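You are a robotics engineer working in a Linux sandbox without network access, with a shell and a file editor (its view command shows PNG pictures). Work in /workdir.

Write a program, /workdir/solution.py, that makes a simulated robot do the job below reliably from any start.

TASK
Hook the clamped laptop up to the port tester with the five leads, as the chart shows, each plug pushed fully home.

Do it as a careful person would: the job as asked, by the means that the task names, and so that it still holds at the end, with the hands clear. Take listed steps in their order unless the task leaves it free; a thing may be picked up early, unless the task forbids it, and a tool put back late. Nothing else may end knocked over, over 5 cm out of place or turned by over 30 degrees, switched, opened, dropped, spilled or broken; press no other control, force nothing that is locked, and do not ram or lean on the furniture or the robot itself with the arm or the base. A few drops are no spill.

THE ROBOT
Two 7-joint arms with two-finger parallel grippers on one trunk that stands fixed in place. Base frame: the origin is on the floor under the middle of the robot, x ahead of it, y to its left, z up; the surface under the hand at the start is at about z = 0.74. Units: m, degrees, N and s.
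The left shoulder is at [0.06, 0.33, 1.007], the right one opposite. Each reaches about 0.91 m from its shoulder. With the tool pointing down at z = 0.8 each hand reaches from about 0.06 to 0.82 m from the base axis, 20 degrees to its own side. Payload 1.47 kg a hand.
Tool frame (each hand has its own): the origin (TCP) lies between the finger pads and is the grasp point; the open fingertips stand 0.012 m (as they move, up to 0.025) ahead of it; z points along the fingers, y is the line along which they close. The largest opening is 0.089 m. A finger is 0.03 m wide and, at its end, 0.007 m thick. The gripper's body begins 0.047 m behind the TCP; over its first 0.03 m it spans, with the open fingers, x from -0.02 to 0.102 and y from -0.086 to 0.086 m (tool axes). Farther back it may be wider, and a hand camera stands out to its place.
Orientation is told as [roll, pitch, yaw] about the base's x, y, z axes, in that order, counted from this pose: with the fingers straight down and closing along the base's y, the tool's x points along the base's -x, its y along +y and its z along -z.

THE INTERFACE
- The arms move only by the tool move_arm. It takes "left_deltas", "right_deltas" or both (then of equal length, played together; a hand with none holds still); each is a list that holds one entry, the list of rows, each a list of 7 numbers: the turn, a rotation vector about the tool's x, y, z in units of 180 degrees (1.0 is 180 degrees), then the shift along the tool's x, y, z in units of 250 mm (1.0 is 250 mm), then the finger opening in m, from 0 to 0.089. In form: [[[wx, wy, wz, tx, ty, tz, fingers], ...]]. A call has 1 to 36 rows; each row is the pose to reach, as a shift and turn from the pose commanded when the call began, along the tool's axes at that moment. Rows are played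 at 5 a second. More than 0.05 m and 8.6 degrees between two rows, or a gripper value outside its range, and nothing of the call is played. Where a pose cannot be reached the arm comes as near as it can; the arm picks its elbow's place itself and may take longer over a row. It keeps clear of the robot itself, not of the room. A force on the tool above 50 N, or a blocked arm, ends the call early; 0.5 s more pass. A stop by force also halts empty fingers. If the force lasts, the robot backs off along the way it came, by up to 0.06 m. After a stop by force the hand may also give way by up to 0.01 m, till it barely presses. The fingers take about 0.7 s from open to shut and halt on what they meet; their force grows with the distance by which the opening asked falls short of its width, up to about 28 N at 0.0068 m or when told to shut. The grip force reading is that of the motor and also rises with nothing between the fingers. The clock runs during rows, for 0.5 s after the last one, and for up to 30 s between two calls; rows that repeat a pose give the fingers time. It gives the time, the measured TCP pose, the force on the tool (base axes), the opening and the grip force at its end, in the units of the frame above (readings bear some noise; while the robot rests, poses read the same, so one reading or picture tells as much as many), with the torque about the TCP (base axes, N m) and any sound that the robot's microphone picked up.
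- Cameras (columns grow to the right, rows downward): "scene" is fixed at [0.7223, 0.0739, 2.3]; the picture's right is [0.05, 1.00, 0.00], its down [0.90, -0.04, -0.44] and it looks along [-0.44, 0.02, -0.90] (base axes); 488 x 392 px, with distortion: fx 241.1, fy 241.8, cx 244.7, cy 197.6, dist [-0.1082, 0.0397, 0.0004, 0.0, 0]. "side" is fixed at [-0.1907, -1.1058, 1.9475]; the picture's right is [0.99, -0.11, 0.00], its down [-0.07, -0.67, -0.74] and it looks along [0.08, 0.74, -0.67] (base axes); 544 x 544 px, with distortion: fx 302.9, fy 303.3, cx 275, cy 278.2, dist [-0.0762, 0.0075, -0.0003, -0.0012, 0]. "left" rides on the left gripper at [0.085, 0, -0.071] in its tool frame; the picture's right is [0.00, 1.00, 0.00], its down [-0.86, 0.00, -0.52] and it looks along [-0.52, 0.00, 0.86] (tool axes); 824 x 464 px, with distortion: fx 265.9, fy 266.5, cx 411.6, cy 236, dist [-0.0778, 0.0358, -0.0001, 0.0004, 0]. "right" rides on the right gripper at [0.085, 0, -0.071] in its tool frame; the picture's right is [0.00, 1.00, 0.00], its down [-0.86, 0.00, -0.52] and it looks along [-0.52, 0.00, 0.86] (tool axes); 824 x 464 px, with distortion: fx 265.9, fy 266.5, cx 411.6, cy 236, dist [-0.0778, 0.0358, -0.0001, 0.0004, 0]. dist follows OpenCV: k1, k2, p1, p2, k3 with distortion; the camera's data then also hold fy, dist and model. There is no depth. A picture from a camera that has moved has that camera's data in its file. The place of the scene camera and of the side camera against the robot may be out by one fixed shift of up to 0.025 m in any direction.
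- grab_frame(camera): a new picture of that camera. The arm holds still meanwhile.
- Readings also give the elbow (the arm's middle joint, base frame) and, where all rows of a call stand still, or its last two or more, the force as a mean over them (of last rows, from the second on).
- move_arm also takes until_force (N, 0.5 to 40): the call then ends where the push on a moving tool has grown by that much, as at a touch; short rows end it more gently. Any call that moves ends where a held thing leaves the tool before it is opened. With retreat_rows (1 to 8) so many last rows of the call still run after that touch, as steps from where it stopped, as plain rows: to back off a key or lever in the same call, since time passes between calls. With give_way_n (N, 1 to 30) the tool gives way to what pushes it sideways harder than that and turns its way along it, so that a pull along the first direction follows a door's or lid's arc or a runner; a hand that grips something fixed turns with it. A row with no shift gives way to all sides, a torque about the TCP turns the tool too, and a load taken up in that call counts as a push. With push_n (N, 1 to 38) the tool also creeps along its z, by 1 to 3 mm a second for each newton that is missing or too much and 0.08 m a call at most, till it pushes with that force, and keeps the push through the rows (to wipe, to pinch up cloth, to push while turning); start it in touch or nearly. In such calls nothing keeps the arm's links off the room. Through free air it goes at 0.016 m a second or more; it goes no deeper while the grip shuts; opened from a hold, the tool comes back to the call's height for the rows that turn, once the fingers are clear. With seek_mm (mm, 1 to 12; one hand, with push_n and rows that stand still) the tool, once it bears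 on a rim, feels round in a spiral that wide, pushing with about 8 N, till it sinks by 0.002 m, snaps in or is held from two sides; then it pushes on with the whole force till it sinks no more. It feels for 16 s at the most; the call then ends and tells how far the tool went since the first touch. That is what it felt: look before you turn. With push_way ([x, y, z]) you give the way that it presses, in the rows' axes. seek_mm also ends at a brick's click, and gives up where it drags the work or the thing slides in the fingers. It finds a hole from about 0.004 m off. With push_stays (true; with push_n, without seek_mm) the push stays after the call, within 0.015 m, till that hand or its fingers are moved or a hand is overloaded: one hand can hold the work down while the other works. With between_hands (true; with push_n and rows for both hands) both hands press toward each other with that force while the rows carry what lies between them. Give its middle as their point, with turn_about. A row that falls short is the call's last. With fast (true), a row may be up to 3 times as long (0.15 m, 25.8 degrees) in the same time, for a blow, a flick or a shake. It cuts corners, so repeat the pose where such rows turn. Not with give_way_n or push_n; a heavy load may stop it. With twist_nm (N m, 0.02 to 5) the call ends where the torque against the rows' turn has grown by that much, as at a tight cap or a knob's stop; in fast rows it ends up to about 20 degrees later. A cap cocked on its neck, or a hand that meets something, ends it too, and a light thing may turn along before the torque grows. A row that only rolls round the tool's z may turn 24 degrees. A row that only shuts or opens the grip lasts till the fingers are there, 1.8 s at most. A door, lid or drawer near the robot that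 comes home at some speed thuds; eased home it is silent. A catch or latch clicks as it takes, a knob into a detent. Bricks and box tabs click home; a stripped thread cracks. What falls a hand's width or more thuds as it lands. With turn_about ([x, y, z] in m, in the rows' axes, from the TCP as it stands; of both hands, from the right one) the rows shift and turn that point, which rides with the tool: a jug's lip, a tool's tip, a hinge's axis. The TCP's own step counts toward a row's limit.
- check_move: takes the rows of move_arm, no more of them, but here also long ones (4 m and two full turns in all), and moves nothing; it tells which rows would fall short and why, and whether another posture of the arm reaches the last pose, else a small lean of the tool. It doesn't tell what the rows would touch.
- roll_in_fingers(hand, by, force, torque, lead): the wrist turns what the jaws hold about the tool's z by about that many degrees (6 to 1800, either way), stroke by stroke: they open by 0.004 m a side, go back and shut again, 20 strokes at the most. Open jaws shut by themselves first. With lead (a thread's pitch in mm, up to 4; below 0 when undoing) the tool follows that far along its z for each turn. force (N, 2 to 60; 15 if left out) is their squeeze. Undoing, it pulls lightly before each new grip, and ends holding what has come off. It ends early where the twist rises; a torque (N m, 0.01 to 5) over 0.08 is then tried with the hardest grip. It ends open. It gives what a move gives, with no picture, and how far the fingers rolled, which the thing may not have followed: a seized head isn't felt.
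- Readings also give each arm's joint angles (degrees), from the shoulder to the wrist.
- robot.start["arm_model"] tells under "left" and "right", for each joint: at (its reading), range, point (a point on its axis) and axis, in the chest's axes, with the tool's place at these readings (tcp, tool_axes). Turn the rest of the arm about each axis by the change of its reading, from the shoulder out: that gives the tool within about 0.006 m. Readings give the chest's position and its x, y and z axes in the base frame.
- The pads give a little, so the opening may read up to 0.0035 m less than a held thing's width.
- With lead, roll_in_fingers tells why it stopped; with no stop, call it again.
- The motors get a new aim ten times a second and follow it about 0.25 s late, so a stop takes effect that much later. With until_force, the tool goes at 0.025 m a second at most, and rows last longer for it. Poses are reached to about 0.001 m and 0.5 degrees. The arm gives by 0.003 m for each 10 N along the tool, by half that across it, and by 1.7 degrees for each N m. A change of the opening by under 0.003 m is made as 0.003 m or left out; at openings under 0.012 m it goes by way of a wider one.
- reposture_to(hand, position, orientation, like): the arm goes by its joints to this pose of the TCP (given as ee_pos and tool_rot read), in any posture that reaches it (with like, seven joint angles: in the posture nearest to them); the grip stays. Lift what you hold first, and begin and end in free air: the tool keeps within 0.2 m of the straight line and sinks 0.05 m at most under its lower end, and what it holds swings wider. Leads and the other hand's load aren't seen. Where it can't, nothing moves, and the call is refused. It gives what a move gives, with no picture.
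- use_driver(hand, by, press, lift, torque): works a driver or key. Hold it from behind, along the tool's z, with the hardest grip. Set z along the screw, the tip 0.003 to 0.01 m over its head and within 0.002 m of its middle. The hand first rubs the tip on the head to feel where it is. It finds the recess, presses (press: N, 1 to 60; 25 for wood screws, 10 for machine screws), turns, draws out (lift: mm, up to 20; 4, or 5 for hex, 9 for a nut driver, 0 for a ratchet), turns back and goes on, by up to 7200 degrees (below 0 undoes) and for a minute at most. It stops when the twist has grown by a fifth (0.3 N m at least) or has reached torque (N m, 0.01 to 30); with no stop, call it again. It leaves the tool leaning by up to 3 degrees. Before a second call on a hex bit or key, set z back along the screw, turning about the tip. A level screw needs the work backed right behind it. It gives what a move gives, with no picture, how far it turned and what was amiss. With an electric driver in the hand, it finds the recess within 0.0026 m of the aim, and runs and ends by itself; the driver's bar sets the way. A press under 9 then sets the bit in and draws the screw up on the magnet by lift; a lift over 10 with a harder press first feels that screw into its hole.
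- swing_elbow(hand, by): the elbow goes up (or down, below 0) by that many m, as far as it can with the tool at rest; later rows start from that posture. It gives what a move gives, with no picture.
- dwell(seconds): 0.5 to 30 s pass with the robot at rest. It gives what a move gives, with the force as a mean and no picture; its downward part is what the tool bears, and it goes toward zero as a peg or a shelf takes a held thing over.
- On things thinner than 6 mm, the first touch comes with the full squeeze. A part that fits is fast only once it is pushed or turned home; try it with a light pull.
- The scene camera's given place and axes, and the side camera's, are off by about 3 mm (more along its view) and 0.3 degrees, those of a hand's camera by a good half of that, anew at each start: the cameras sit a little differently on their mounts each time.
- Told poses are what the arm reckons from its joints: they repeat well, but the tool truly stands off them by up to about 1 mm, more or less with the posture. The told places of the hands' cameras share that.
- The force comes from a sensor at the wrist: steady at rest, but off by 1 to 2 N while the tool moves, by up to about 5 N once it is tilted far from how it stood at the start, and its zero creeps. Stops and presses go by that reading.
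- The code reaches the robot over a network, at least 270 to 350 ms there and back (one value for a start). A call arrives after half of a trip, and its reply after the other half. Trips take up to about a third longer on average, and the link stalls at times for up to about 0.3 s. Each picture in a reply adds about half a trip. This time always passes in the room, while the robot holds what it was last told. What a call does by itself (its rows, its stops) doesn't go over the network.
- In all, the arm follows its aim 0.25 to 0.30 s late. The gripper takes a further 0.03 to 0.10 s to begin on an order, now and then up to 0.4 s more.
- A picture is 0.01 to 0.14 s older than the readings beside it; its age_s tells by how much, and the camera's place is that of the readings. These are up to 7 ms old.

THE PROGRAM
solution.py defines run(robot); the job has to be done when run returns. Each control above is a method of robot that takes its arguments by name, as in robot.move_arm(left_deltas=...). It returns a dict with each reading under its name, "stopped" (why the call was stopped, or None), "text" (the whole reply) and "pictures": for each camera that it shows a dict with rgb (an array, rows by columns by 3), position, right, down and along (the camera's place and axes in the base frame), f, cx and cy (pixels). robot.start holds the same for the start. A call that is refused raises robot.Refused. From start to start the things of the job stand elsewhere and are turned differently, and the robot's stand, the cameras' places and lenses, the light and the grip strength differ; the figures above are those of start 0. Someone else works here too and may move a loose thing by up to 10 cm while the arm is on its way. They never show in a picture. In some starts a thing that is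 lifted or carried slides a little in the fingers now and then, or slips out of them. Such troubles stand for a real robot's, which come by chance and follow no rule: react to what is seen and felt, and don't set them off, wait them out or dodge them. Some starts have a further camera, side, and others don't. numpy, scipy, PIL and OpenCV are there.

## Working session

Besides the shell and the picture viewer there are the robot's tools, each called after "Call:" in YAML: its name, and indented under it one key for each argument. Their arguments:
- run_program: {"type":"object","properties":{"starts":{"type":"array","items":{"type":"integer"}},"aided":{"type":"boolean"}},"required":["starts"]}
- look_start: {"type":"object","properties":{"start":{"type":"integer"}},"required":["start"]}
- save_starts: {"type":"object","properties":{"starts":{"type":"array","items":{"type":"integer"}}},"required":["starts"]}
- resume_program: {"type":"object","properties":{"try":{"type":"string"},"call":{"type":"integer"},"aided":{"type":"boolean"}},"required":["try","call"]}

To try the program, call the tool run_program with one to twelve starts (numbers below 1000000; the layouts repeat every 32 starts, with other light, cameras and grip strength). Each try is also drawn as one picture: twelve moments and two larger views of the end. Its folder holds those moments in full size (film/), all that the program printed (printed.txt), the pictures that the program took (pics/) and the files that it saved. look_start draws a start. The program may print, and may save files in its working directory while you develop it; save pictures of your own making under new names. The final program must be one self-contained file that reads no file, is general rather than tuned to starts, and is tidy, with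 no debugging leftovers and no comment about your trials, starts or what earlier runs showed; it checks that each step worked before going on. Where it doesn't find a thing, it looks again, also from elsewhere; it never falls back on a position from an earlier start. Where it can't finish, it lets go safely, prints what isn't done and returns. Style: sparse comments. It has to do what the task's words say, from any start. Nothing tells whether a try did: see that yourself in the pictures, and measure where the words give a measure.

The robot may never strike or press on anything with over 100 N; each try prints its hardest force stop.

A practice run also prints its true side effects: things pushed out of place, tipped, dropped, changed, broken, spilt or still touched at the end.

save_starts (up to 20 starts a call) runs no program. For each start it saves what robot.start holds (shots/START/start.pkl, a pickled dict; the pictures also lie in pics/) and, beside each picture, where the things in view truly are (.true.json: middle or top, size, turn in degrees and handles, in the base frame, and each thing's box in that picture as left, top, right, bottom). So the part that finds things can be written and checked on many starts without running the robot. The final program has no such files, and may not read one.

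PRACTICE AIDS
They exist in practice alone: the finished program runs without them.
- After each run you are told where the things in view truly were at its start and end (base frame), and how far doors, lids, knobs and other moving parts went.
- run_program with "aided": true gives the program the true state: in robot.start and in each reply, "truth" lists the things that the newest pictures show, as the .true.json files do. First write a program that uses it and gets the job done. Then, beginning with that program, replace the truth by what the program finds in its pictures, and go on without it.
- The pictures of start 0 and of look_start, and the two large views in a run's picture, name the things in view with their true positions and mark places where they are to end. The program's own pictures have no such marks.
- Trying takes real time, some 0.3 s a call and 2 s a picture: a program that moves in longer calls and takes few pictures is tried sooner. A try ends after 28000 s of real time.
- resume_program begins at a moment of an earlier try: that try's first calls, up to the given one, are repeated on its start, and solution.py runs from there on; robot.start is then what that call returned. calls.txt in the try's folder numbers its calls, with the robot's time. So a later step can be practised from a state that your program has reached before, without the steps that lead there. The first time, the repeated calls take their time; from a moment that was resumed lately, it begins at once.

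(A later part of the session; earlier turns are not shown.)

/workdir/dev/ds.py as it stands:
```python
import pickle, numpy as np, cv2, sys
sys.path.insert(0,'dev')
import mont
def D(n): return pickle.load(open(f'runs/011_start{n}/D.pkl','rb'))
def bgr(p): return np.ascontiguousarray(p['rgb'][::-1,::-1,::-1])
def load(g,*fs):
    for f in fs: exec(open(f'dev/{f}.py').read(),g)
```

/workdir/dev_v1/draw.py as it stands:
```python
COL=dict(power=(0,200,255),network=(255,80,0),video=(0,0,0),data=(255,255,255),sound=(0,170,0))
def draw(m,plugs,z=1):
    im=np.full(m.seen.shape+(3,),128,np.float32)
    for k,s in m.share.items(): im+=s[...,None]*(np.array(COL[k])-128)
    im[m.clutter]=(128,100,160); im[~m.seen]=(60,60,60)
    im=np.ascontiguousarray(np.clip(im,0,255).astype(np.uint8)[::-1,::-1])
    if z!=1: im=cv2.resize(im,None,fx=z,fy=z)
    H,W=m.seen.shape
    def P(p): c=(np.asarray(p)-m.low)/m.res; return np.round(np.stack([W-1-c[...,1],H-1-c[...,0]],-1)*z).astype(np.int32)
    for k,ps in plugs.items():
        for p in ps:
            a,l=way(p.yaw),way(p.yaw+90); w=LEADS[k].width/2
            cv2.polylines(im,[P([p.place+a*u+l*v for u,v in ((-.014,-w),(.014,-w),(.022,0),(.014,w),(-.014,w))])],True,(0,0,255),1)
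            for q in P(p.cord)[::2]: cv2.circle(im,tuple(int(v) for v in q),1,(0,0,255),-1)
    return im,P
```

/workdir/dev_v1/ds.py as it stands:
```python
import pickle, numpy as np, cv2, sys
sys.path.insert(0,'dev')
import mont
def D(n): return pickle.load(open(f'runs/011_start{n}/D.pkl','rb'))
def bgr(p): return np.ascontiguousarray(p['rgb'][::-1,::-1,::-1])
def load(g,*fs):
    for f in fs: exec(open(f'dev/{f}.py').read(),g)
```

```bash
cd /workdir && cat dev/p5.py
```

```text
DEVICE = {'left': 'laptop', 'right': 'tester'}
OTHER = {'left': 'right', 'right': 'left'}
WORK_DEPTH = 0.348
SAFE_DEPTH = 0.24
LEAD_SPAN = 0.41
TOW_SPAN = 0.22
LEAN = -15
GRIP_GAP = 0.004
PINCH_OPENING = 0.018
MOST_STEPS = 60
ELBOW_OUT = [-40, 35, 80, 85, -28, 96, -140]

# A grip is the hand, the turn of its tool against the plug, its lean, and how far behind the plug's middle it takes hold.
Grip = namedtuple('Grip', 'hand flip pitch back', defaults=(0, LEAN, 0.006))
Step = namedtuple('Step', 'cost kind place details')


def in_reach(hand, place, yaw, pitch):
    """Whether an arm gets its tool down on the bench at this place and yaw."""
    arm = (place + 0.25 * np.sin(np.radians(pitch)) * way(yaw)) * [1, SIDE[hand]] - [0.06, 0.33]
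    return (0.24 < length(arm)) & (length(arm) < 0.70) & (bearing(arm) - 28 < SIDE[hand] * yaw) & (SIDE[hand] * yaw < 172)


def bend(first, second):
    """How far a cord turns left between its plugs once both point ahead; the laptop's plug comes first, or it would loop."""
    run = np.r_[[first.place], first.cord[:50], second.cord[:50][::-1], [second.place]]
    return wrap(np.diff(bearing(np.diff(run, axis=0)))).sum() + wrap(first.yaw) - wrap(second.yaw)


def towed(plug, along, start, ends):
    """Where a plug comes to lie when its cord, pinched so far from it, is pulled to each of the ends."""
    span, facing = max(length(plug.place - start), min(along, TOW_SPAN)), bearing(plug.place - ends)
    moves = length(plug.place - ends) > span + 0.01
    return np.where(moves[:, None], ends + span * way(facing), plug.place), np.where(moves, facing, plug.yaw), moves


class Bench:
    """What the robot sees of the devices and the leads."""

    def __init__(self, robot):
        self.robot, self.arms = robot, Arms(robot)
        self.shift = {hand: np.zeros(3) for hand in HANDS}
        self.panel, self.plugs, self.hung, self.filled, self.map = {}, {}, {}, set(), None

    @property
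    def face(self):
        return np.mean([pose[0] for pose in self.panel.values()])

    @property
    def middle(self):
        return np.mean([pose[1] for pose in self.panel.values()])

    def port(self, name, hand):
        pose, labels = self.panel[hand], [port[0] for port in PANELS[DEVICE[hand]]['ports']]
        slot = (len(labels) - 1) / 2 - labels.index(LEADS[name].ports[hand == 'right'])
        return pose[:2] + slot * PORT_PITCH * way(pose[3] + 90)

    def empty(self, name):
        return [hand for hand in HANDS if (name, hand) not in self.filled]

    def bound(self, name):
        """A lead's loose plugs, each with the hand whose device it goes into."""
        hands, plugs = self.empty(name), self.plugs[name]
        if len(hands) > len(plugs) > 0 and (plugs[0].cord[-1] - plugs[0].place) @ way(plugs[0].yaw + 90) > 0:
            hands.reverse()
        return list(zip(hands, plugs))

    def view(self, hand):
        return View(self.arms.picture(hand), self.shift[hand])

    def above(self, hand, depth, side, height, pitch):
        """The pose that holds a hand's camera over its half of the bench."""
        turn = attitude(0, pitch)
        return np.array([self.face - depth, self.middle + side * SIDE[hand], TABLE + height]) - turn @ CAMERA, turn

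    def find_panels(self):
        """Finds both rows of ports from afar, then measures them from close by; tells whether that worked."""
        pictures = self.robot.start['pictures']
        for x, y in ((0.45, 0.12), (0.38, 0.2), (0.52, 0.2), (0.45, 0.12)):
            rough = {hand: search_panel(View(pictures[hand]), DEVICE[hand]) for hand in HANDS}
            gap = rough['left'][1] - rough['right'][1]
            if min(score for score, _ in rough.values()) > 0.4 and abs(gap[0]) < 0.05 and 0.2 < gap[1] < 0.45:
                self.panel = {hand: pose for hand, (_, pose) in rough.items()}
                if self.measure_panels():
                    return True
            self.arms.move({hand: (np.array([x, y * SIDE[hand], TABLE + 0.25]), attitude(0, LEAN)) for hand in HANDS}, settle=2)
            pictures = {hand: self.arms.picture(hand) for hand in HANDS}
        return False

    def measure_panels(self):
        self.arms.move({hand: self.above(hand, 0.33, 0.17, 0.2, 10) for hand in HANDS})
        for hand in HANDS:
            contrast, shift = mounting_shift(self.arms.picture(hand))
            self.shift[hand] = shift * (contrast > 0.2)
        self.arms.move({hand: (np.array([pose[0] - 0.022, pose[1], TABLE + 0.11]), attitude(0, LEAN))
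                        for hand, pose in self.panel.items()}, settle=2)
        for hand in HANDS:
            view = self.view(hand)
            fits = [fit_panel(view, DEVICE[hand], self.panel[hand] + [0, slip * PORT_PITCH, 0, 0]) for slip in (0, -1, 1)]
            share, self.panel[hand] = max(fits, key=lambda fit: fit[0])
            if share < 0.65:
                return False
        return True

    def hidden(self, grid):
        """Where the devices stand, and what lies beyond the bench's front edge."""
        mask = grid[..., 0] < self.face - WORK_DEPTH
        for hand, pose in self.panel.items():
            mask |= (grid[..., 0] > pose[0] - 0.003) & (np.abs(grid[..., 1] - pose[1]) < PANELS[DEVICE[hand]]['half'] / 1000 + 0.03)
        return mask

    def stub(self, name, hand):
        """Where the cord of a plug that sits in its port shows on the map."""
        eye = self.map.eyes[HANDS.index(hand)]
        return eye[:2] + (self.port(name, hand) - [0.042, 0] - eye[:2]) * (eye[2] - TABLE - 0.003) / (eye[2] - TABLE - PORT_HEIGHT)

    def seated(self, name, hand):
        """Whether the map shows a lead's cord coming out of its port."""
        stub = patch(self.stub(name, hand), 0, np.linspace(-0.01, 0.006, 5), np.linspace(-0.004, 0.004, 5))
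        return self.map.at(self.map.share[name], stub).reshape(5, 5).max(1).mean() > 0.3

    def step_back(self, side=0.17):
        """Both hands high over the bench, with the elbows swung out, where the wrists can turn farthest."""
        self.arms.opening = dict.fromkeys(HANDS, WIDE)
        poses = {hand: self.above(hand, 0.222, side, 0.405, 8) for hand in HANDS}
        self.arms.move(poses, settle=1)
        for hand, (place, _) in poses.items():
            if np.abs(np.subtract(self.arms.reading[hand + '_joint angles'], ELBOW_OUT))[:3].max() > 35:
                self.arms.reposture(hand, place, [0, 8, 0], ELBOW_OUT)

    def survey(self, side=0.17):
        self.step_back(side)
        centre = np.array([self.face, self.middle])
        self.map = Map([self.view(hand) for hand in HANDS], centre + [-0.35, -0.52], centre + [0.02, 0.44], 0.001, self.hidden)
        self.filled = {port for port in self.filled if self.seated(*port)}
        self.hung = {(name, hand): self.map.trace(name, self.stub(name, hand), 0) for name, hand in self.filled}
        for name in LEADS:
            found = [plug for plug in (self.map.plugs(name) if self.empty(name) else []) if self.is_loose(name, plug.place, 0.03)]
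            self.plugs[name] = sorted(found, key=lambda plug: not plug.shows)[:len(self.empty(name))]
        for name in LEADS:
            lacking = len(self.empty(name)) - len(self.plugs[name])
            if lacking:
                self.plugs[name] += self.covered_plugs(name)[:lacking]
            if len(self.plugs[name]) == 2 and bend(*self.plugs[name]) < 0:
                self.plugs[name].reverse()

    def is_loose(self, name, place, margin):
        return all(np.linalg.norm(place - self.stub(*port)) > margin for port in self.filled if port[0] == name)

    def covered_plugs(self, name):
        """Where plugs that don't show must lie, going by their cord."""
        def end_of(run, hidden):
            yaw = bearing(run[-1] - run[-7])
            cord = np.r_[run, run[-1] + np.outer(np.arange(1, hidden + 1), CORD_STEP * way(yaw))][::-1]
            return Plug(cord[0] + (BODY / 2 + BOOT) * way(yaw), yaw, cord[:CORD_STEPS // 2], False)

        def on_bench(run):
            return self.face - run[-1, 0] < WORK_DEPTH - 0.015

        starts = [(self.stub(*port), 0) for port in self.filled if port[0] == name] + [(plug.cord[0], plug.yaw) for plug in self.plugs[name]]
        runs = [run for start in starts for run in [self.map.trace(name, *start, CORD_STEPS)] if len(run) > CORD_STEPS // 2]
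        traced = [end_of(run, CORD_STEPS - len(run)) for run in runs]
        if runs and on_bench(runs[0]):
            return traced
        known = (cv2.dilate(self.map.clutter.astype(np.uint8), disc(0.03 / self.map.res)) > 0) | (self.face - self.map.grid[..., 0] < 0.06)
        for cord in [*self.hung.values(), *(np.r_[[plug.place], plug.cord] for plugs in self.plugs.values() for plug in plugs)]:
            known |= self.map.tube(cord, 0.012)
        cord = self.map.stray_cord(name, known)
        if cord is None or len(cord) < 24:
            return traced
        own = [plug.cord for plug in self.plugs[name]] + [run for port, run in self.hung.items() if port[0] == name]
        return [end_of(run[:-4], 0) for run in (cord, cord[::-1])
                if on_bench(run) and all(distance.cdist(run[-8:], each).min() > 0.005 for each in own)] + traced

    def room(self, name, plugs, cords=()):
        """Each cell's distance from all but these plugs and cords that the fingers should miss, with and without the flat cords."""
        own = np.zeros_like(self.map.seen)
        for cord in [*cords, *(plug.cord for plug in plugs)]:
            own |= self.map.tube(cord, 0.009)
        for plug in plugs:
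            own |= self.map.tube(plug.place + np.outer([-0.02, 0.022], way(plug.yaw)), LEADS[name].width / 2 + 0.009)
        bulky = cv2.dilate((self.map.clutter & ~self.hidden(self.map.grid)).astype(np.uint8), disc(0.024 / self.map.res)) > 0
        solid = bulky | self.map.clutter | ~self.map.seen | (self.face - self.map.grid[..., 0] < 0.006)
        cords = np.zeros_like(solid)
        for other, lead in LEADS.items():
            # Shadows and metal come close to black and white.
            lying = self.map.share[other] > 0.4 if np.ptp(lead.tint) else (self.map.share[other] > 0.85) & ~own
            solid |= (cv2.morphologyEx((self.map.share[other] > 0.85).astype(np.uint8), cv2.MORPH_OPEN, disc(0.01 / self.map.res)) > 0) & ~own
            for each in self.plugs[other]:
                if not any(each is plug for plug in plugs):
                    lying |= self.map.tube(each.cord, 0.002)
                    solid |= self.map.tube(each.place + np.outer([-0.017, 0.014], way(each.yaw)), lead.width / 2)
            for port, cord in self.hung.items():
                if port[0] == other:
                    lying |= self.map.tube(cord, 0.002)
                    solid |= self.map.tube(cord[:17] - [0.005, 0], 0.016) | self.map.tube(self.port(*port) - [[0, 0], [0.045, 0]], 0.035)
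            cords |= lying & ~(own & (other == name))
        return [cv2.distanceTransform(1 - taken.astype(np.uint8), cv2.DIST_L2, 3) * self.map.res for taken in (solid | cords, solid)]


class Planner(Bench):
    """Chooses the next step: plug in, lay a plug elsewhere, or draw it into the open by its cord."""

    def __init__(self, robot):
        super().__init__(robot)
        self.history = []

    def tried(self, name, kind, place):
        return sum(lead == name and step.kind == kind and np.linalg.norm(step.place - place) < 0.02 for lead, step in self.history)

    def can_work(self, hand, place, yaw, pitch=LEAN):
        """Whether a hand gets down here, with its body short of the devices and of the bottles beside the tester."""
        x, y = np.moveaxis(patch(place, yaw, np.array([0.02, -0.102]) + 0.0013 * pitch, [-0.075, 0, 0.075]), -1, 0)
        return in_reach(hand, place, wrap(yaw), pitch) & np.all(self.face - x > np.where(y < self.middle - 0.34, 0.045, 0), -1)

    def grips(self, place, yaw, pitch=LEAN):
        """The grips that reach a place, the handiest first."""
        grips = [Grip(hand, flip, pitch) for flip in (0, 180) for hand in HANDS if self.can_work(hand, place, yaw + flip, pitch)]
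        return sorted(grips, key=lambda grip: (grip.flip, -SIDE[grip.hand] * place[1]))

    def grasp_room(self, name, place, yaw, room, ahead=0.012):
        reach = LEADS[name].width / 2 + GRIP_GAP + 0.007
        return self.map.at(room, patch(place, yaw, np.linspace(-0.021, ahead, 11), np.linspace(-reach, reach, 11))).min(-1)

    def slack(self, name, place, span):
        """Whether so much cord reaches from a lead's plugged-in end to this place."""
        return np.all([length(place - self.port(*port) + [0.038, 0]) < span for port in self.filled if port[0] == name], 0)

    def pinned(self, name, plug):
        """Whether a plug's cord crosses one that is plugged in."""
        return any(distance.cdist(plug.cord[:40], cord).min() < 0.004 for port, cord in self.hung.items() if port[0] != name)

    def hindrance(self, name, hand, partner):
        """What it costs to plug in while the other plug lies here: the cord would loop across it, or tow it along."""
        gap = self.port(name, hand) - partner
        return 5 * (SIDE[hand] * gap[..., 1] < 0.07) + 3 * (length(gap) > LEAD_SPAN)

    def awkward(self, name, place, yaw, room, bound_for, beside=None):
        """How hard it is to take up a plug that lies here or a little short of here, with its partner beside it."""
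        places = np.array([place, place + 0.02 * way(yaw)])
        lands = self.grasp_room(name, places, yaw, room).min(0)
        if beside:
            gaps = patch(*beside, np.arange(0.014, -0.1, -0.014), [0]) - place[..., None, :]
            lands = np.clip(length(gaps).min(-1) - 0.024, 0, lands)
        takers = [self.can_work(hand, places, yaw + flip).all(0) for hand in (bound_for, OTHER[bound_for]) for flip in (0, 180)]
        buried = 3 + 10 * np.maximum(0, 0.21 - self.face + place[..., 0])
        return buried * np.maximum(0, 1 - lands / 0.01) + np.maximum(0, 1 - lands / 0.04) + 3 * ~np.any(takers, 0) + ~takers[0]

    def drags(self, name, plug, bound_for):
        """The best pull from each place where a lead's cord can be pinched, so that this plug comes to lie in the open."""
        partner = next((other for other in self.plugs[name] if other is not plug), None)
        hung = [cord for port, cord in self.hung.items() if port[0] == name]
        rest = ([partner.cord] if partner else hung + [np.zeros((0, 2))])[0]
        cord = np.r_[plug.cord, rest[::-1]]
        marks = np.r_[:len(plug.cord), CORD_STEPS - len(rest):CORD_STEPS]
        bodies = np.concatenate([patch(each.place, each.yaw, np.linspace(-0.018, 0.02, 6), [-0.007, 0.007]) for each in self.plugs[name]])
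        room, reach = self.room(name, self.plugs[name], hung)[0], PINCH_OPENING / 2 + 0.007
        swings, pulls = (grid.ravel() for grid in np.meshgrid(np.arange(-60, 61, 12), np.arange(0.03, 0.4, 0.015)))
        for i in range(5, len(cord) - (5 if partner else 28), 3):
            start, yaw = cord[i], bearing(cord[i - 2] - cord[min(i + 2, len(cord) - 1)])
            grips = sorted(self.grips(start, yaw, 0), key=lambda grip: abs(wrap(yaw + grip.flip)) > 90)
            if not (grips and 0.012 < length(cord[i - 2] - cord[i + 2]) < 0.02 and self.face - start[0] < WORK_DEPTH - 0.01):
                continue
            apart, along = np.abs(marks - marks[i]) * CORD_STEP, BODY / 2 + BOOT + marks[i] * CORD_STEP
            fingers = patch(start, yaw, np.linspace(-0.015, 0.015, 9), np.linspace(-reach, reach, 9))
            free = np.clip(distance.cdist(fingers, np.r_[bodies, cord[apart > 0.06]]).min(1) - 0.003, 0, self.map.at(room, fingers))
            bare = self.map.at(self.map.share[name], cord[i - 2:i + 3]).mean() > 0.3
            pinch = 5 * max(0, 1 - free.min() / 0.004) + 10 * np.mean(free == 0) + 6 * (not bare) + 3 * self.tried(name, 'drag', start)
            ends = start + pulls[:, None] * way(bearing(start - plug.place) + swings)
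            *lie, moves = towed(plug, along, start, ends)
            turns = wrap(lie[1] - bearing(plug.place - start))
            deepest = SAFE_DEPTH + 0.04 * (self.face - ends[:, 0] < 0.3)
            fits = moves & (0.24 < ends[:, 0]) & (ends[:, 0] < self.face - 0.06) & (self.face - lie[0][:, 0] < deepest)
            fits &= self.slack(name, ends, LEAD_SPAN - marks[i] * CORD_STEP)
            track = np.linspace(start, ends, 30, axis=1)
            gaps = np.minimum(self.map.at(room, track), length(track[:, :, None] - np.r_[bodies, cord[apart > 0.2]]).min(-1) - 0.002)
            sweeps = np.any((gaps < 0.008) & (self.face - track[..., 0] < WORK_DEPTH - 0.012), 1)
            costs, beside = pinch + 4 * sweeps + 0.01 * np.abs(swings) + 2 * pulls + 4 * max(0, along - TOW_SPAN), None
            if partner:
                *beside, follows = towed(partner, BODY + 2 * BOOT + CORD_STEPS * CORD_STEP - along, start, ends)
                fits &= ~follows | (self.face - beside[0][:, 0] < deepest)
                before = self.awkward(name, partner.place, partner.yaw, room, OTHER[bound_for])
                costs += np.maximum(0, self.awkward(name, *beside, room, OTHER[bound_for]) - before) / 2
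                costs += 30 * np.maximum(0, self.face - ends[:, 0] - 0.27) * (self.face - beside[0][:, 0] > 0.22)
            costs += self.awkward(name, *lie, room, bound_for, beside)
            for grip in grips:
                options = np.where(fits & self.can_work(grip.hand, ends, yaw + grip.flip + turns, 0), costs, np.inf)
                k = options.argmin()
                if options[k] < np.inf:
                    yield Step(options[k] + 0.5 * (abs(wrap(yaw + grip.flip)) > 90), 'drag', start,
                               (grip.hand, (start, yaw + grip.flip), (ends[k], yaw + grip.flip + turns[k])))

    def best_spot(self, name, plug, grip, bound_for, room):
        """The cost, place and yaw of an open spot in the middle for a held plug to be taken up from again."""
        grids = np.meshgrid(SIDE[bound_for] * np.array([60, 35, 15, -15]), np.arange(0.12, 0.285, 0.01), np.arange(-0.2, 0.2, 0.01))
        yaws, depths, sides = (grid.ravel() for grid in grids)
        places = np.c_[self.face - depths, self.middle + sides]
        takes = self.can_work(bound_for, places, yaws) & self.can_work(bound_for, places, yaws + 40 * SIDE[bound_for])
        costs = (3 * np.maximum(0, 1 - self.grasp_room(name, places, yaws, room, 0.027) / 0.015) + 5 * ~takes +
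                 4 * np.abs(sides) + 4 * np.abs(depths - 0.23) + 0.01 * np.abs(SIDE[bound_for] * yaws - 35))
        for other in self.plugs[name]:
            if other is not plug:
                costs += 20 * np.maximum(0, length(places - other.place) - 0.34)
                costs += self.hindrance(name, OTHER[bound_for], places - [0, 0.015 * SIDE[bound_for]])
        costs[~(self.can_work(grip.hand, places, yaws + grip.flip, grip.pitch) & self.slack(name, places, LEAD_SPAN - 0.05))] = np.inf
        k = costs.argmin()
        return (costs[k], places[k], yaws[k]) if costs[k] < 9 else (9, plug.place, plug.yaw)

    def spare_spot(self, name, plug, grip, bound_for):
        return self.best_spot(name, plug, grip, bound_for, self.room(name, [plug])[0])[1:]

    def steps(self, name):
        """All that could be done next about a lead."""
        pairs = self.bound(name)
        rooms = {hand: self.room(name, [plug]) for hand, plug in pairs}
        clear = {hand: [plug.shows and self.grasp_room(name, plug.place, plug.yaw, room) > 0.0015 for room in rooms[hand]] for hand, plug in pairs}
        ready = {hand: clear[hand][0] and bool(self.grips(plug.place, plug.yaw)) for hand, plug in pairs}
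        stray = max(pairs, key=lambda pair: SIDE[pair[0]] * (self.middle - pair[1].place[1]), default=[None])[0]
        for hand, plug in pairs:
            under, waits = self.pinned(name, plug), len(self.empty(name)) == 2 and not ready.get(OTHER[hand])
            tries = {kind: self.tried(name, kind, plug.place) for kind in ('plug_in', 'relay')}
            if clear[hand][0] and self.can_work(hand, plug.place, plug.yaw):
                cost = sum(self.hindrance(name, hand, other.place) for _, other in pairs if other is not plug)
                cost += length(self.port(name, hand) - plug.place) + 4 * waits + 0.5 * under
                yield Step(cost + 2 * tries['plug_in'], 'plug_in', plug.place, (plug, hand))
            grips = self.grips(plug.place, plug.yaw, LEAN if clear[hand][0] else 0)
            if clear[hand][1] and grips:
                cost, place, yaw = self.best_spot(name, plug, grips[0], hand, rooms[hand][0])
                idle = length(place - plug.place) < 0.025 and abs(wrap(yaw - plug.yaw)) < 25
                cost += 1.5 + 1.5 * waits + 3 * under + 1.5 * (not clear[hand][0]) + 3 * (ready[hand] and hand != stray) + 6 * idle
                yield Step(cost + 3 * tries['relay'], 'relay', plug.place, (plug, grips[0], (place, yaw)))
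            drag = min(self.drags(name, plug, hand), key=lambda step: step.cost, default=None)
            if drag:
                needless = ready[hand] and not (under and hand == stray)
                yield drag._replace(cost=drag.cost + 1 + needless * (3 if any(tries.values()) else 9))

    def rank(self, name):
        """Leads that are begun come first, then those that lie on top, then those that lie in the middle."""
        covers = sum(sum(self.map.lies_over(name, plug.cord, other, each.cord) for plug in self.plugs[name] for each in self.plugs[other]) < 0
                     for other in LEADS if other != name)
        aside = abs(np.mean([plug.place[1] for plug in self.plugs[name]]) - self.middle)
        begun = 8 * (len(self.empty(name)) == 1) + 5 * any(lead == name for lead, _ in self.history[-1:])
        return 5 * min(covers, 1) + 20 * aside - begun

    def next_step(self):
        best = (np.inf, None, None)
        for rank, name in sorted((self.rank(name), name) for name in LEADS if self.plugs[name]):
            for step in self.steps(name) if rank < best[0] else ():
                total = rank + step.cost + 2 * max(0, step.cost - 4.5)
                if total < best[0]:
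                    best = (total, name, step)
        return best[1:]
```

```bash
cd /workdir && cat dev/p6.py; cat dev/dbg.py; cat dev/draw.py
```

```text
def grasp_pose(place, yaw, grip):
    """Leaning fingers reach down to the bench; upright ones stay above the cords beside a plug."""
    turn = attitude(yaw + grip.flip, grip.pitch)
    return np.r_[place - grip.back * way(yaw + grip.flip), TABLE + (0.0044 if grip.pitch else 0.003)] - FINGER * turn[:, 2], turn


class Job(Planner):
    """Carries the steps out."""

    def __init__(self, robot):
        super().__init__(robot)
        self.seats, self.tipped = {}, {}

    def approach(self, hand, place, turn):
        """Brings one hand to a pose over the bench while the other steps aside."""
        goals = {hand: (place, turn), OTHER[hand]: (np.array([0.38, -0.52 * SIDE[hand], 1.1]), attitude(-20 * SIDE[hand]))}
        return self.arms.move(goals, settle=1) or self.arms.move({hand: goals[hand]}, settle=1)

    def lower(self, hand, place, turn):
        """Sets the fingers down by feel; tells how far above the aim they came to rest."""
        self.arms.move({hand: (place + 0.02 * UP, turn)})
        self.arms.move({hand: (place, turn)}, step=0.004, until_force=5, settle=1)
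        return self.arms.pose(hand)[0][2] - place[2]

    def let_go(self, hand, opening):
        self.arms.grip(hand, opening)
        self.arms.shift(hand, [-0.01, 0, TABLE + 0.13 - self.arms.pose(hand)[0][2]])

    def holds(self, hand, *widths):
        return self.arms.opening[hand] == 0 and any(abs(self.arms.reading[hand + '_opening'] - width) < 0.0013 for width in widths)

    def pick(self, name, plug, grip):
        """Takes a plug up, flat or on its side; gives the TCP's height at which it had lain, or None."""
        lead, arms, hand, yaw = LEADS[name], self.arms, grip.hand, plug.yaw + grip.flip
        arms.opening[hand] = lead.width + 2 * GRIP_GAP
        over = next((p for p in plug.place + np.outer([0.05, 0.025], way(yaw)) if self.can_work(hand, p, yaw, grip.pitch)), plug.place)
        if not self.approach(hand, np.r_[over, TABLE + 0.115], attitude(yaw, grip.pitch)):
            return None
        *lie, contrast = fit_plug(self.view(hand), name, plug.place, plug.yaw)
        if contrast < 0.45:
            return None
        if self.lower(hand, *grasp_pose(*lie, grip)) < 0.003:
            arms.grip(hand, 0)
        level = arms.pose(hand)[0][2]
        if self.holds(hand, lead.width, lead.height):
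            arms.shift(hand, np.r_[-0.02 * way(plug.yaw), 0.11], step=0.03)
        if self.holds(hand, lead.width, lead.height):
            return level
        self.let_go(hand, lead.width + 2 * GRIP_GAP)
        return None

    def hand_over(self, name, giver, level, taker):
        """Passes a plug that was on its side to the other hand, which takes it by its edges; gives that grip's level."""
        lead, arms = LEADS[name], self.arms
        meeting = np.array([self.face - 0.22, self.middle, TABLE + 0.13])
        place, turn = grasp_pose(np.zeros(2), 0, taker)

        def rolled(hand, offset, turn):
            roll = Rotation.from_euler('x', -45 * SIDE[hand], degrees=True).as_matrix()
            return meeting + roll @ offset, roll @ turn

        give = rolled(giver.hand, [-giver.back, 0, level - TABLE - lead.width / 2], attitude())
        take = rolled(taker.hand, place - (TABLE + lead.height / 2) * UP, turn)
        arms.opening[taker.hand] = lead.width + 0.014
        if (arms.move({giver.hand: give}, step=0.03, settle=1) and arms.move({taker.hand: (take[0] - 0.08 * take[1][:, 2], take[1])})
                and arms.move({taker.hand: take}, step=0.005, until_force=4, settle=1)):
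            arms.grip(taker.hand, 0)
        passed = self.holds(taker.hand, lead.width)
        leaves = giver.hand if passed else taker.hand
        arms.grip(leaves, lead.width + 0.014)
        arms.shift(leaves, -0.08 * arms.pose(leaves)[1][:, 2], step=0.02)
        self.approach(OTHER[leaves], meeting, turn)
        return place[2] if passed else None

    def put_down(self, name, grip, level, spot):
        place, turn = grasp_pose(*spot, grip)
        if self.arms.reading[grip.hand + '_opening'] > 0.002:
            self.arms.move({grip.hand: (np.r_[place[:2], level + 0.11], turn)}, step=0.03)
            self.lower(grip.hand, np.r_[place[:2], level + 0.0005], turn)
        self.let_go(grip.hand, LEADS[name].width + 2 * GRIP_GAP)

    def relay(self, name, plug, grip, spot):
        level = self.pick(name, plug, grip)
        if level is not None:
            self.put_down(name, grip, level, spot)

    def push(self, hand, home, turn, force):
        """Pushes straight at the panel; gives how far the tool has got beyond the plug's home."""
        self.arms.move({hand: (home + 0.016 * heading(self.panel[hand][3])[0], turn)}, step=0.0016, until_force=force)
        return self.arms.pose(hand)[0][0] - home[0]

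    def insert(self, name, grip, level, high):
        """Pushes the held plug into its port; tells whether it snapped home."""
        lead, arms, hand = LEADS[name], self.arms, grip.hand
        ahead, turn = heading(self.panel[hand][3])[0], attitude(self.panel[hand][3], LEAN)
        home = np.r_[self.port(name, hand), level + PORT_HEIGHT - lead.height / 2] - (BODY / 2 + grip.back + FINGER * turn[0, 2]) * ahead
        before, snaps = home - (lead.tip + 0.011) * ahead, arms.sounds.count('snap')

        def pending():
            return arms.sounds.count('snap') == snaps and self.holds(hand, lead.width)

        if high:
            arms.move({hand: (np.r_[(arms.pose(hand)[0] + before)[:2] / 2, TABLE + 0.21], turn)}, step=0.03)
        if not (arms.move({hand: (before + 0.06 * UP, turn)}, step=0.03) and self.holds(hand, lead.width)):
            return False
        if arms.move({hand: (before, turn)}, step=0.005, until_force=5, settle=1):
            depth = self.push(hand, home, turn, 26)
            if pending() and depth < -0.005:
                arms.move({hand: (home + (depth - 0.003) * ahead, turn)}, step=0.01, settle=1)
                arms.play({hand: [np.zeros(6)] * 5}, push_n=24, seek_mm=6, push_way=[float(v) for v in ahead @ turn])
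                depth = arms.pose(hand)[0][0] - home[0]
            if pending() and depth > -0.005:
                # The fingers may have met the panel first: take the plug farther back.
                arms.grip(hand, lead.width + 0.004)
                arms.shift(hand, -0.005 * ahead, step=0.01, settle=1)
                arms.grip(hand, 0)
                if pending():
                    self.push(hand, arms.pose(hand)[0], turn, 33)
            if arms.sounds.count('snap') > snaps:
                self.seats[name, hand] = (arms.pose(hand)[0] + (grip.back - 0.012) * ahead, turn)
                return True
            arms.shift(hand, (before - arms.pose(hand)[0]) @ ahead * ahead, step=0.004)
        arms.shift(hand, 0.06 * UP - 0.005 * ahead, step=0.02)
        return False

    def plug_in(self, name, plug, hand):
        lead, grip = LEADS[name], Grip(hand)
        if length(self.tipped.pop(name, np.inf) - plug.place) < 0.04 and self.can_work(OTHER[hand], plug.place, plug.yaw, 0):
            grip = Grip(OTHER[hand], 0, 0, -0.02)
        level = self.pick(name, plug, grip)
        if level is None:
            return
        if grip.hand != hand and not self.holds(grip.hand, lead.width):
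            taker = Grip(hand, back=0.013)
            taken = self.hand_over(name, grip, level, taker)
            if taken is not None:
                grip, level = taker, taken
        if not self.holds(hand, lead.width):
            spot = self.spare_spot(name, plug, grip, OTHER[grip.hand])
            if not self.holds(grip.hand, lead.width):
                self.tipped[name] = spot[0]
            self.put_down(name, grip, level, spot)
        # A second plug is carried high to take its cord over the bench, unless that would lift another cord along.
        elif self.insert(name, grip, level, len(self.empty(name)) == 1 and not self.pinned(name, plug)):
            self.filled.add((name, hand))
            self.let_go(hand, lead.width + 2 * GRIP_GAP)
        else:
            self.put_down(name, grip, level, self.spare_spot(name, plug, grip, hand))

    def press_again(self, name, hand):
        place, turn = self.seats[name, hand]
        self.arms.opening[hand] = LEADS[name].width + 2 * GRIP_GAP
        if self.approach(hand, place + 0.07 * UP, turn) and self.arms.move({hand: (place, turn)}, step=0.005, until_force=5, settle=1):
            self.arms.grip(hand, 0)
            if self.holds(hand, LEADS[name].width):
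                self.push(hand, place, turn, 26)
        self.let_go(hand, LEADS[name].width + 2 * GRIP_GAP)

    def drag(self, name, hand, start, end):
        arms, turn, level = self.arms, attitude(start[1]), TABLE + FINGER - 0.0003
        arms.opening[hand] = PINCH_OPENING
        if not self.approach(hand, np.r_[start[0], TABLE + 0.12], turn):
            return
        if self.lower(hand, np.r_[start[0], level], turn) < 0.0025 and 0.001 < arms.grip(hand, 0) < 0.005:
            arms.move({hand: (np.r_[0.9 * start[0] + 0.1 * end[0], level + 0.008], turn)}, step=0.01)
            arms.move({hand: (np.r_[end[0], level + 0.008], attitude(end[1]))}, step=0.008, until_force=5)
        self.let_go(hand, PINCH_OPENING)

    def look_for_step(self):
        for side in (0.17, 0.27, 0.12):
            self.survey(side)
            name, step = self.next_step()
            if step or not any(map(self.empty, LEADS)):
                break
        return name, step

    def work(self):
        pressed = False
        for _ in range(MOST_STEPS):
            name, step = self.look_for_step()
            if step:
                self.history.append((name, step))
                getattr(self, step.kind)(name, *step.details)
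            elif pressed:
                return
            else:
                # A tug on a cord can ease a plug out of its latch and leave it in its port.
                for port in sorted(self.filled, key=lambda port: port[1]):
                    self.press_again(*port)
            pressed = not step
        self.survey()

    def stand_down(self):
        """Sets down what a hand still holds, and raises both hands."""
        for hand in HANDS:
            if self.arms.opening[hand] == 0:
                self.arms.shift(hand, (TABLE + FINGER - self.arms.pose(hand)[0][2]) * UP, step=0.004, until_force=4)
                self.let_go(hand, self.arms.reading[hand + '_opening'] + 2 * GRIP_GAP)
            self.arms.shift(hand, max(0, TABLE + 0.25 - self.arms.pose(hand)[0][2]) * UP)


def run(robot):
    job = Job(robot)
    try:
        if job.find_panels():
            job.work()
        else:
            print('The ports were not found.')
    except robot.Refused as refusal:
        print('A move was refused:', refusal)
    finally:
        job.stand_down()
    for name, lead in LEADS.items():
        for hand in job.empty(name):
            print(f'Not done: the {name} lead is not in the {DEVICE[hand]}, port {lead.ports[hand == "right"]}.')


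import pickle, traceback
np.set_printoptions(precision=3, suppress=True, linewidth=200)
class Spy:
    def __init__(s, r): s.r, s.n, s.start, s.clock, s.last = r, 0, r.start, 0, {}
    def __getattr__(s, k):
        f = getattr(s.r, k)
        if k == 'Refused': return f
        def g(*a, **kw):
            o = f(*a, **kw); s.n += 1; s.clock = o.get('clock', s.clock)
            if k == 'grab_frame': s.last[kw['camera']] = s.n; s.truth = o.get('truth')
            st = o.get('stopped')
            if o.get('heard') and o['heard'] != 'snap': log('  !! heard', o['heard'], 'call', s.n)
            if k == 'reposture_to': log('  reposture', kw['hand'])
            if st and 'as much as was asked' not in st: log('  !! stopped', st[:110], 'call', s.n)
            if 'out of reach' in o.get('text', '') or 'fell short' in o.get('text', ''): log('  !! reach', s.n, [l for l in o['text'].split('\n') if 'reach' in l or 'short' in l][0][:150])
            return o
        return g
LOG = open('log.txt', 'w')
def log(*a): print(*a, file=LOG, flush=True)
class Dbg(Job):
    k = -1; story = ''
    def survey(s, *a):
        was = set(s.filled); r = super().survey(*a); s.k += 1
        if was - s.filled: log('  !! unseated', was - s.filled); s.story += ' (unseated)'
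        s.im, s.P = draw(s.map, s.plugs, s.hung)
        s.save('')
        pickle.dump(dict(shift=s.shift, panel=s.panel, filled=was, pics=dict(s.robot.last), call=s.robot.n, history=[(n, t.kind, t.place) for n, t in s.history]), open(f's{s.k:02d}.pkl', 'wb'))
        miss = [n for n in LEADS if len(s.plugs[n]) < len(s.empty(n))]
        if miss: log(f'  !! survey {s.k} misses', miss); s.story += '?'
        return r
    def save(s, tag):
        cv2.putText(s.im, f'{s.k} {tag}', (5, 45), 0, 0.7, (0, 255, 255), 2); cv2.imwrite(f'm{s.k:02d}.png', s.im)
    def next_step(s):
        name, t = super().next_step()
        if t:
            log(f'{s.k} t={s.robot.clock:.0f} call {s.robot.n}', told(s, name, t)); mark(s.im, s.P, t); s.save(f'{t.kind} {name} c{t.cost:.1f}')
            s.story += ' ' + dict(drag='d', relay='r', plug_in='I')[t.kind] + name[0] + ('%.0f' % t.cost if t.cost > 3.5 else '')
        return name, t
    def pick(s, *a):
        r = super().pick(*a)
        if r is None: s.story += '!'; log('   !! pick failed')
        return r
    def insert(s, *a):
        r = super().insert(*a)
        if not r: s.story += '!!'; log('   !! insert failed')
        return r
    def lower(s, hand, place, turn):
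        r = super().lower(hand, place, turn)
        if r > 0.002: log('   lower rest %.4f' % r); s.story += '^'
        return r
    def holds(s, hand, *w):
        r = super().holds(hand, *w)
        if not r: log('   !! opening', s.arms.reading[hand + '_opening'])
        return r
    def push(s, hand, home, turn, force):
        r = super().push(hand, home, turn, force); e = (s.arms.pose(hand)[0] - home) * 1000
        ok = 'snap' in str(s.arms.reading.get('heard'))
        if s.again: s.deep = e; s.story += '(snap)' * ok; return r
        if not ok or abs(e).max() > 2.5: log('   push', force, e, s.arms.reading.get('heard'))
        if not ok: s.story += ' (nosnap)'
        return r
    def hand_over(s, *a): s.story += '(hand)'; return super().hand_over(*a)
    def press_again(s, *a): s.story += 'P'; s.again = True; super().press_again(*a); s.again = False; log('   again', a, s.deep)
    again = False; deep = None
def logged(f, pick):
    def g(*a):
        r = f(*a); log('   ', f.__name__, '%.2f' % r[pick], r[1] * 1000 if f.__name__ == 'mounting_shift' else ''); return r
    return g
search_panel, fit_panel, mounting_shift, fit_plug = logged(search_panel, 0), logged(fit_panel, 0), logged(mounting_shift, 0), logged(fit_plug, 2)
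def run(robot):
    j = Dbg(Spy(robot))
    try: j.find_panels() and j.work(); j.stand_down()
    except Exception: log(traceback.format_exc()); j.story += ' EXC'
    print(len(j.filled), 'filled', j.story)
COL=dict(power=(0,200,255),network=(255,80,0),video=(0,0,0),data=(255,255,255),sound=(0,170,0))
def draw(m,plugs,hung={},z=1):
    im=np.full(m.seen.shape+(3,),128,np.float32)
    for k,s in m.share.items(): im+=s[...,None]*(np.array(COL[k])-128)
    im[m.clutter]=(128,100,160); im[~m.seen]=(60,60,60)
    im=np.ascontiguousarray(np.clip(im,0,255).astype(np.uint8)[::-1,::-1])
    if z!=1: im=cv2.resize(im,None,fx=z,fy=z)
    H,W=m.seen.shape
    def P(p): c=(np.asarray(p)-m.low)/m.res; return np.round(np.stack([W-1-c[...,1],H-1-c[...,0]],-1)*z).astype(np.int32)
    for k,ps in plugs.items():
        for p in ps:
            a,l=way(p.yaw),way(p.yaw+90); w=LEADS[k].width/2
            cv2.polylines(im,[P([p.place+a*u+l*v for u,v in ((-.014,-w),(.014,-w),(.022,0),(.014,w),(-.014,w))])],True,(0,0,255) if p.shows else (255,255,0),1)
            for q in P(p.cord)[::2]: cv2.circle(im,tuple(int(v) for v in q),1,(0,0,255),-1)
    for c in hung.values():
        for q in P(c)[::2]: cv2.circle(im, tuple(map(int, q)), 1, (255, 255, 0), -1)
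    return im,P

def mark(im,P,t):
    p=lambda x:tuple(map(int,P(x)))
    if t.kind=='drag': cv2.arrowedLine(im,p(t.details[1][0]),p(t.details[2][0]),(255,0,255),2)
    else: cv2.circle(im,p(t.place),25,(255,0,255),2)
    if t.kind=='relay': q,y=t.details[2]; cv2.arrowedLine(im,p(q-0.015*way(y)),p(q+0.02*way(y)),(0,255,255),2,tipLength=0.3)
def told(j,name,t):
    at=lambda p,y:'(%.2f %.2f %.0f)'%(j.face-p[0],p[1]-j.middle,wrap(y))
    d=t.details
    return '%s %s c%.1f '%(t.kind,name,t.cost)+(f'{d[0]} {at(*d[1])}>{at(*d[2])}' if t.kind=='drag' else at(d[0].place,d[0].yaw)+(f' {d[1]}' if t.kind=='plug_in' else f' {d[1][:3]} >{at(*d[2])}'))
```

```bash
cd /workdir && ls runs/031 runs/031/* | head -60; cat dev/ms.py dev/t10.py dev/bx.sh dev/lg.sh dev/t23.py; cat dev/x10.py
```

```text
import sys,glob; sys.path.insert(0,'dev'); import mont
r=sys.argv[1]; ks=[int(k) for k in sys.argv[2:]]
fs=[f'runs/{r}/m{k:02d}.png' for k in ks]
mont.mont(fs,'v/a.png',3 if len(fs)>4 else 2,z=0.7 if len(fs)>4 else 1)
import sys; sys.path.insert(0,'dev')
from rp import *
parts(globals())
ims=[]; full='-v' in sys.argv
for a in sys.argv[1:]:
    if a=='-v': continue
    r,ks=a.split(':')
    for k in ks.split(','):
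        j=job(globals(),r,int(k)); was=set(j.filled); t=time.time(); j.survey(); t1=time.time()
        im,P=draw(j.map,j.plugs,j.hung); n,s=j.next_step()
        print(r[-7:],k,was-j.filled or '',s and told(j,n,s),'%.1f %.1f'%(t1-t,time.time()-t1))
        if s: mark(im,P,s)
        if full:
            for n in LEADS:
                if j.plugs[n]: print('   rank %.1f'%j.rank(n),[told(j,n,s) for s in j.steps(n)])
        cv2.putText(im,r[-7:]+':'+k,(5,45),0,0.7,(0,255,255),2); ims.append(im)
mont.mont(ims,'v/a.png',3 if len(ims)>4 else 2,z=0.7 if len(ims)>4 else 1)
# bx.sh xfile run k : experiment build with the saved state of survey k
cd /workdir; cat dev/p1.py dev/p2.py dev/p3.py dev/p4.py dev/p5.py dev/p6.py dev/draw.py > solution.py
python - $2 $3 >> solution.py <<'P'
import sys,pickle
s=pickle.load(open(f'runs/{sys.argv[1]}/s{int(sys.argv[2]):02d}.pkl','rb'))
print('STATE=',dict(shift={k:v.tolist() for k,v in s['shift'].items()},panel={k:v.tolist() for k,v in s['panel'].items()},filled=sorted(s['filled'])))
print('call',s['call']-2,file=sys.stderr)
P
cat dev/$1.py >> solution.py
grep -v "reposture\|fit_\|search_\|mounting\|again" runs/$1/log.txt | sed 's/ t=[0-9]* call [0-9]*//' | cut -c1-130 | awk -v a=$2 -v b=$3 '/^[0-9]/{k=$1} k>=a && k<=b'
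import sys,os,glob; sys.path.insert(0,'dev')
from rp import *
parts(globals())
ims={}
for r in sorted([os.path.basename(os.path.dirname(f)) for f in glob.glob('runs/0[123]*/s00.pkl') if f[5:8] in ('018','020','028','031')],key=lambda r:int(r[9:])%32):
    j=job(globals(),r,0); j.survey(); m=j.map; out=[]
    for name in LEADS:
        for p in j.plugs[name]:
            cs=[]
            for other in LEADS:
                for q in j.plugs[other] if other!=name else []:
                    runs = [np.linspace(c[:-1], c[1:], 4, endpoint=False, axis=1).reshape(-1, 2) for c in (p.cord, q.cord)]
                    gaps = distance.cdist(*runs).min(1); labels, count = ndimage.label(gaps < 0.002)
                    for (i,) in ndimage.minimum_position(gaps, labels, range(1, count + 1)):
                        seen = [m.at(m.logs[..., k], runs[0][i:i + 1])[0] for k in range(3)]
                        cs.append((i//4,other[0],np.linalg.norm(np.log(LEADS[other].tint) - seen) - np.linalg.norm(np.log(LEADS[name].tint) - seen)))
            if cs: out.append(name[0]+':'+','.join(f'{i}{o}{v:+.1f}' for i,o,v in sorted(cs)))
    print(int(r[9:])%32,r[:3],' '.join(out))
    ims[int(r[9:])%32]=draw(m,{},{})[0][:,130:860].copy()
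for k,i in ims.items(): cv2.putText(i,str(k),(5,45),0,1,(0,255,255),2)
mont.mont(list(ims.values()),'v/a.png',4,z=0.68)

np.set_printoptions(precision=3,suppress=True,linewidth=200)
def restore(robot,s):
    j=Job(robot); j.shift={k:np.array(v) for k,v in s['shift'].items()}; j.panel={k:np.array(v) for k,v in s['panel'].items()}; j.filled=set(map(tuple,s['filled'])); return j
def run(robot):
    j=restore(robot,STATE); a=j.arms; j.survey(); name='network'; plug=j.plugs[name][0]; lead=LEADS[name]
    hand='right'; giver='left'
    print(plug.place,plug.yaw)
    def say(t):
        r=a.reading; print(t,r['stopped'],[(r[h+'_ee_pos'],r[h+'_tool_rot'],r[h+'_opening'],r[h+'_force']) for h in HANDS],[l for l in r['text'].split('\n') if 'reach' in l or 'short' in l or 'clear' in l])
    a.opening[giver]=lead.width+2*GRIP_GAP
    j.approach(giver,np.r_[plug.place+0.05*way(plug.yaw),TABLE+0.115],attitude(plug.yaw))
    *lie,c=fit_plug(j.view(giver),name,plug.place,plug.yaw); print(lie,c)
    j.lower(giver,np.r_[lie[0]+0.020*way(lie[1]),TABLE+0.003+FINGER],attitude(lie[1])); a.grip(giver,0); say('gripped')
    level=a.pose(giver)[0][2]
    a.shift(giver,0.1*UP,step=0.03)
    Q=np.array([j.face-0.22,j.middle,TABLE+0.13])
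    def rolled(h,off,pitch):
        R=Rotation.from_euler('x',-45*SIDE[h],degrees=True).as_matrix(); return Q+R@off,R@attitude(0,pitch)
    A=rolled(giver,np.array([0.020,0,level-TABLE-lead.width/2]),0)
    t=attitude(0,LEAN); off=np.array([-0.013,0,0.0044-lead.height/2])-FINGER*t[:,2]
    B=rolled(hand,off,LEAN)
    a.opening[hand]=lead.width+0.014
    print(a.move({giver:A},step=0.03,settle=1)); say('A')
    print(a.move({hand:(B[0]-0.08*B[1][:,2],B[1])},settle=1)); say('B0')
    robot.grab_frame(camera=hand)
    print(a.move({hand:B},step=0.005,until_force=4,settle=1)); say('B1')
    robot.grab_frame(camera=hand); robot.grab_frame(camera=giver)
    a.grip(hand,0); say('shut'); a.grip(giver,lead.height+0.012); say('open')
    a.shift(giver,-0.08*A[1][:,2],step=0.02); say('off')
    robot.grab_frame(camera=hand)
    j.approach(hand,Q+off,t); say('up')
    robot.grab_frame(camera=hand)
    global GRIP_BACK
    GRIP_BACK=0.013
    print(j.insert(name,hand,TABLE+lead.height/2+off[2]),a.sounds); j.let_go(hand,lead.width+0.008)ls: cannot access 'runs/031': No such file or directory
ls: cannot access 'runs/031/*': No such file or directory
```

View /workdir/start0/pics/000_scene.png

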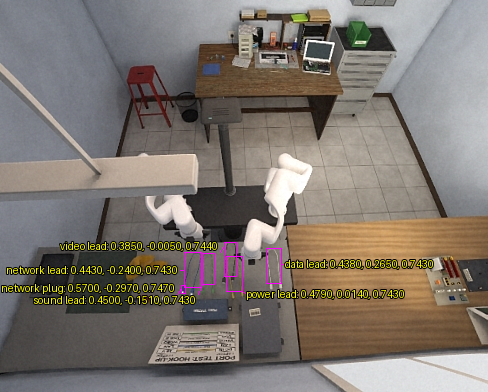

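```bash
cd /workdir && ls runs | tail -30; cat dev/rp.py; python dev/t23.py
```

```text
020_start47
021_start4
022_start4
023_start4
024_start4
025_start4
026_start4
027_start7
028_start2
028_start33
028_start35
028_start37
028_start38
028_start4
028_start42
028_start43
028_start44
028_start45
028_start46
028_start8
029_start35
030_start4
031_start36
031_start41
031_start64
031_start67
031_start69
031_start71
031_start77
031_start79
import sys,json,pickle,glob,time; sys.path.insert(0,'dev')
from ds import *
def pic(r,n,h):
    g=[int(l.split()[0]) for l in open(f'runs/{r}/calls.txt') if 'grab' in l]
    fs=sorted((f[:-4] for f in glob.glob(f'runs/{r}/pics/*.png') if '/000_' not in f),key=lambda f:int(f.split('/')[-1].split('_')[0]))
    f=fs[next(i for i,c in enumerate(g) if c>=n)]; assert f.endswith(h),f; p=json.load(open(f+'.json')); p['rgb']=cv2.imread(f+'.png')[...,::-1]; return p
class R: start={}
def job(g,r,k):
    s=pickle.load(open(f'runs/{r}/s{k:02d}.pkl','rb')); j=g['Job'](R())
    j.shift,j.panel,j.filled=s['shift'],s['panel'],set(s['filled']); j.history=[(n,g['Step'](0,k,p,())) for n,k,p in s.get('history',[])]
    j.arms.move=lambda *a,**k:True; j.step_back=lambda *a,**k:None; j.arms.picture=lambda h:pic(r,s['pics'][h],h); j.call=s['call']
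    return j
def parts(g): load(g,'p1','p2','p3','p4','p5','p6','draw'); np.set_printoptions(precision=3,suppress=True,linewidth=200)
0 031 p:48v-0.8 v:24p+0.9
0 018 p:49v-1.1 v:24p+1.1
1 028 p:16d+0.4,39d+0.5 d:54p-0.5 d:31p-0.4
2 018 v:19s+0.7,42s+0.6 s:32v-0.7 s:50v-0.6
2 028 v:20s+0.7,42s+0.6 s:33v-0.7 s:51v-0.6
3 031 p:29v-1.0,46v-1.1 p:20v-0.6,39v-0.7 v:15p+0.4,34p+1.0 v:22p+0.7,39p+1.1
3 028 p:29v-1.1,46v-1.2 p:21v-0.9,39v-1.1 v:15p+0.9,34p+1.1 v:22p+1.1,39p+1.2
4 018 p:28v-1.0 p:16v-1.0 n:36s+0.4,55s-0.3 v:33p+1.0,56p+1.0 s:37n-0.4,54n+0.4
4 031 p:29v-0.5 p:17v-1.0 n:36s+0.4,55s-0.4 v:34p+1.0,56p+0.7 s:36n-0.5,54n+0.5
4 028 p:29v-0.4 p:16v-1.0 n:35s+0.4,55s-0.4 v:27d+1.6 v:34p+1.0,56p+0.7 d:49v-0.9 s:36n-0.4,54n+0.4
5 031 v:22s-0.2,48s-0.5 s:24v+0.2 s:47v+0.5
5 028 v:22s-0.4,47s-0.4 s:24v+0.4 s:46v+0.4
6 028 
7 018 p:19d-0.9 v:43s-0.3 v:25s-0.4,47s+0.7,54s+0.7 d:44p+0.9 s:12v+0.4,35v+0.2 s:29v-0.7,35v-0.7
7 031 p:19d-0.9 v:43s-0.1 v:26s-0.1,46s+0.7,53s+0.6 d:44p+0.9 s:12v+0.1,35v+0.2 s:28v-0.7,35v-0.6
8 028 
8 018 
9 031 p:20v-1.2,40s+0.2,43v-0.8 p:20v-0.8,28s-0.5 v:7p+1.2 v:1p+0.8,22s+0.6,29p+0.8,47s-0.6 s:15p+0.5,30v-0.6,34p-0.2 s:56v+0.7
9 018 p:20v-1.2,40s+0.0,43v-1.0 p:20v-0.6,27s-0.5 v:7p+1.1 v:2p+0.5,23s+0.6,29p+1.0,47s-0.2 s:14p+0.5,30v-0.6,34p-0.0 s:56v+0.1
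10 028 
11 028 
12 028 v:30s+0.7,38s+0.7 s:44v-0.7,53v-0.7
13 031 p:7v+0.9,20v-1.1 v:38p-0.9,50p+1.1
13 028 p:7v+0.9,20v-1.0 v:37p-0.9,51p+1.1
14 028 p:45d-0.7 p:37d-0.9,53d-0.8 d:1p+0.7,13p+0.9 d:8p+0.9
15 031 p:21d-0.9,39d-0.8 p:33d+0.6,48d-0.8 d:15p+0.8,32p+0.8 d:4p+0.9,26p-0.6
```

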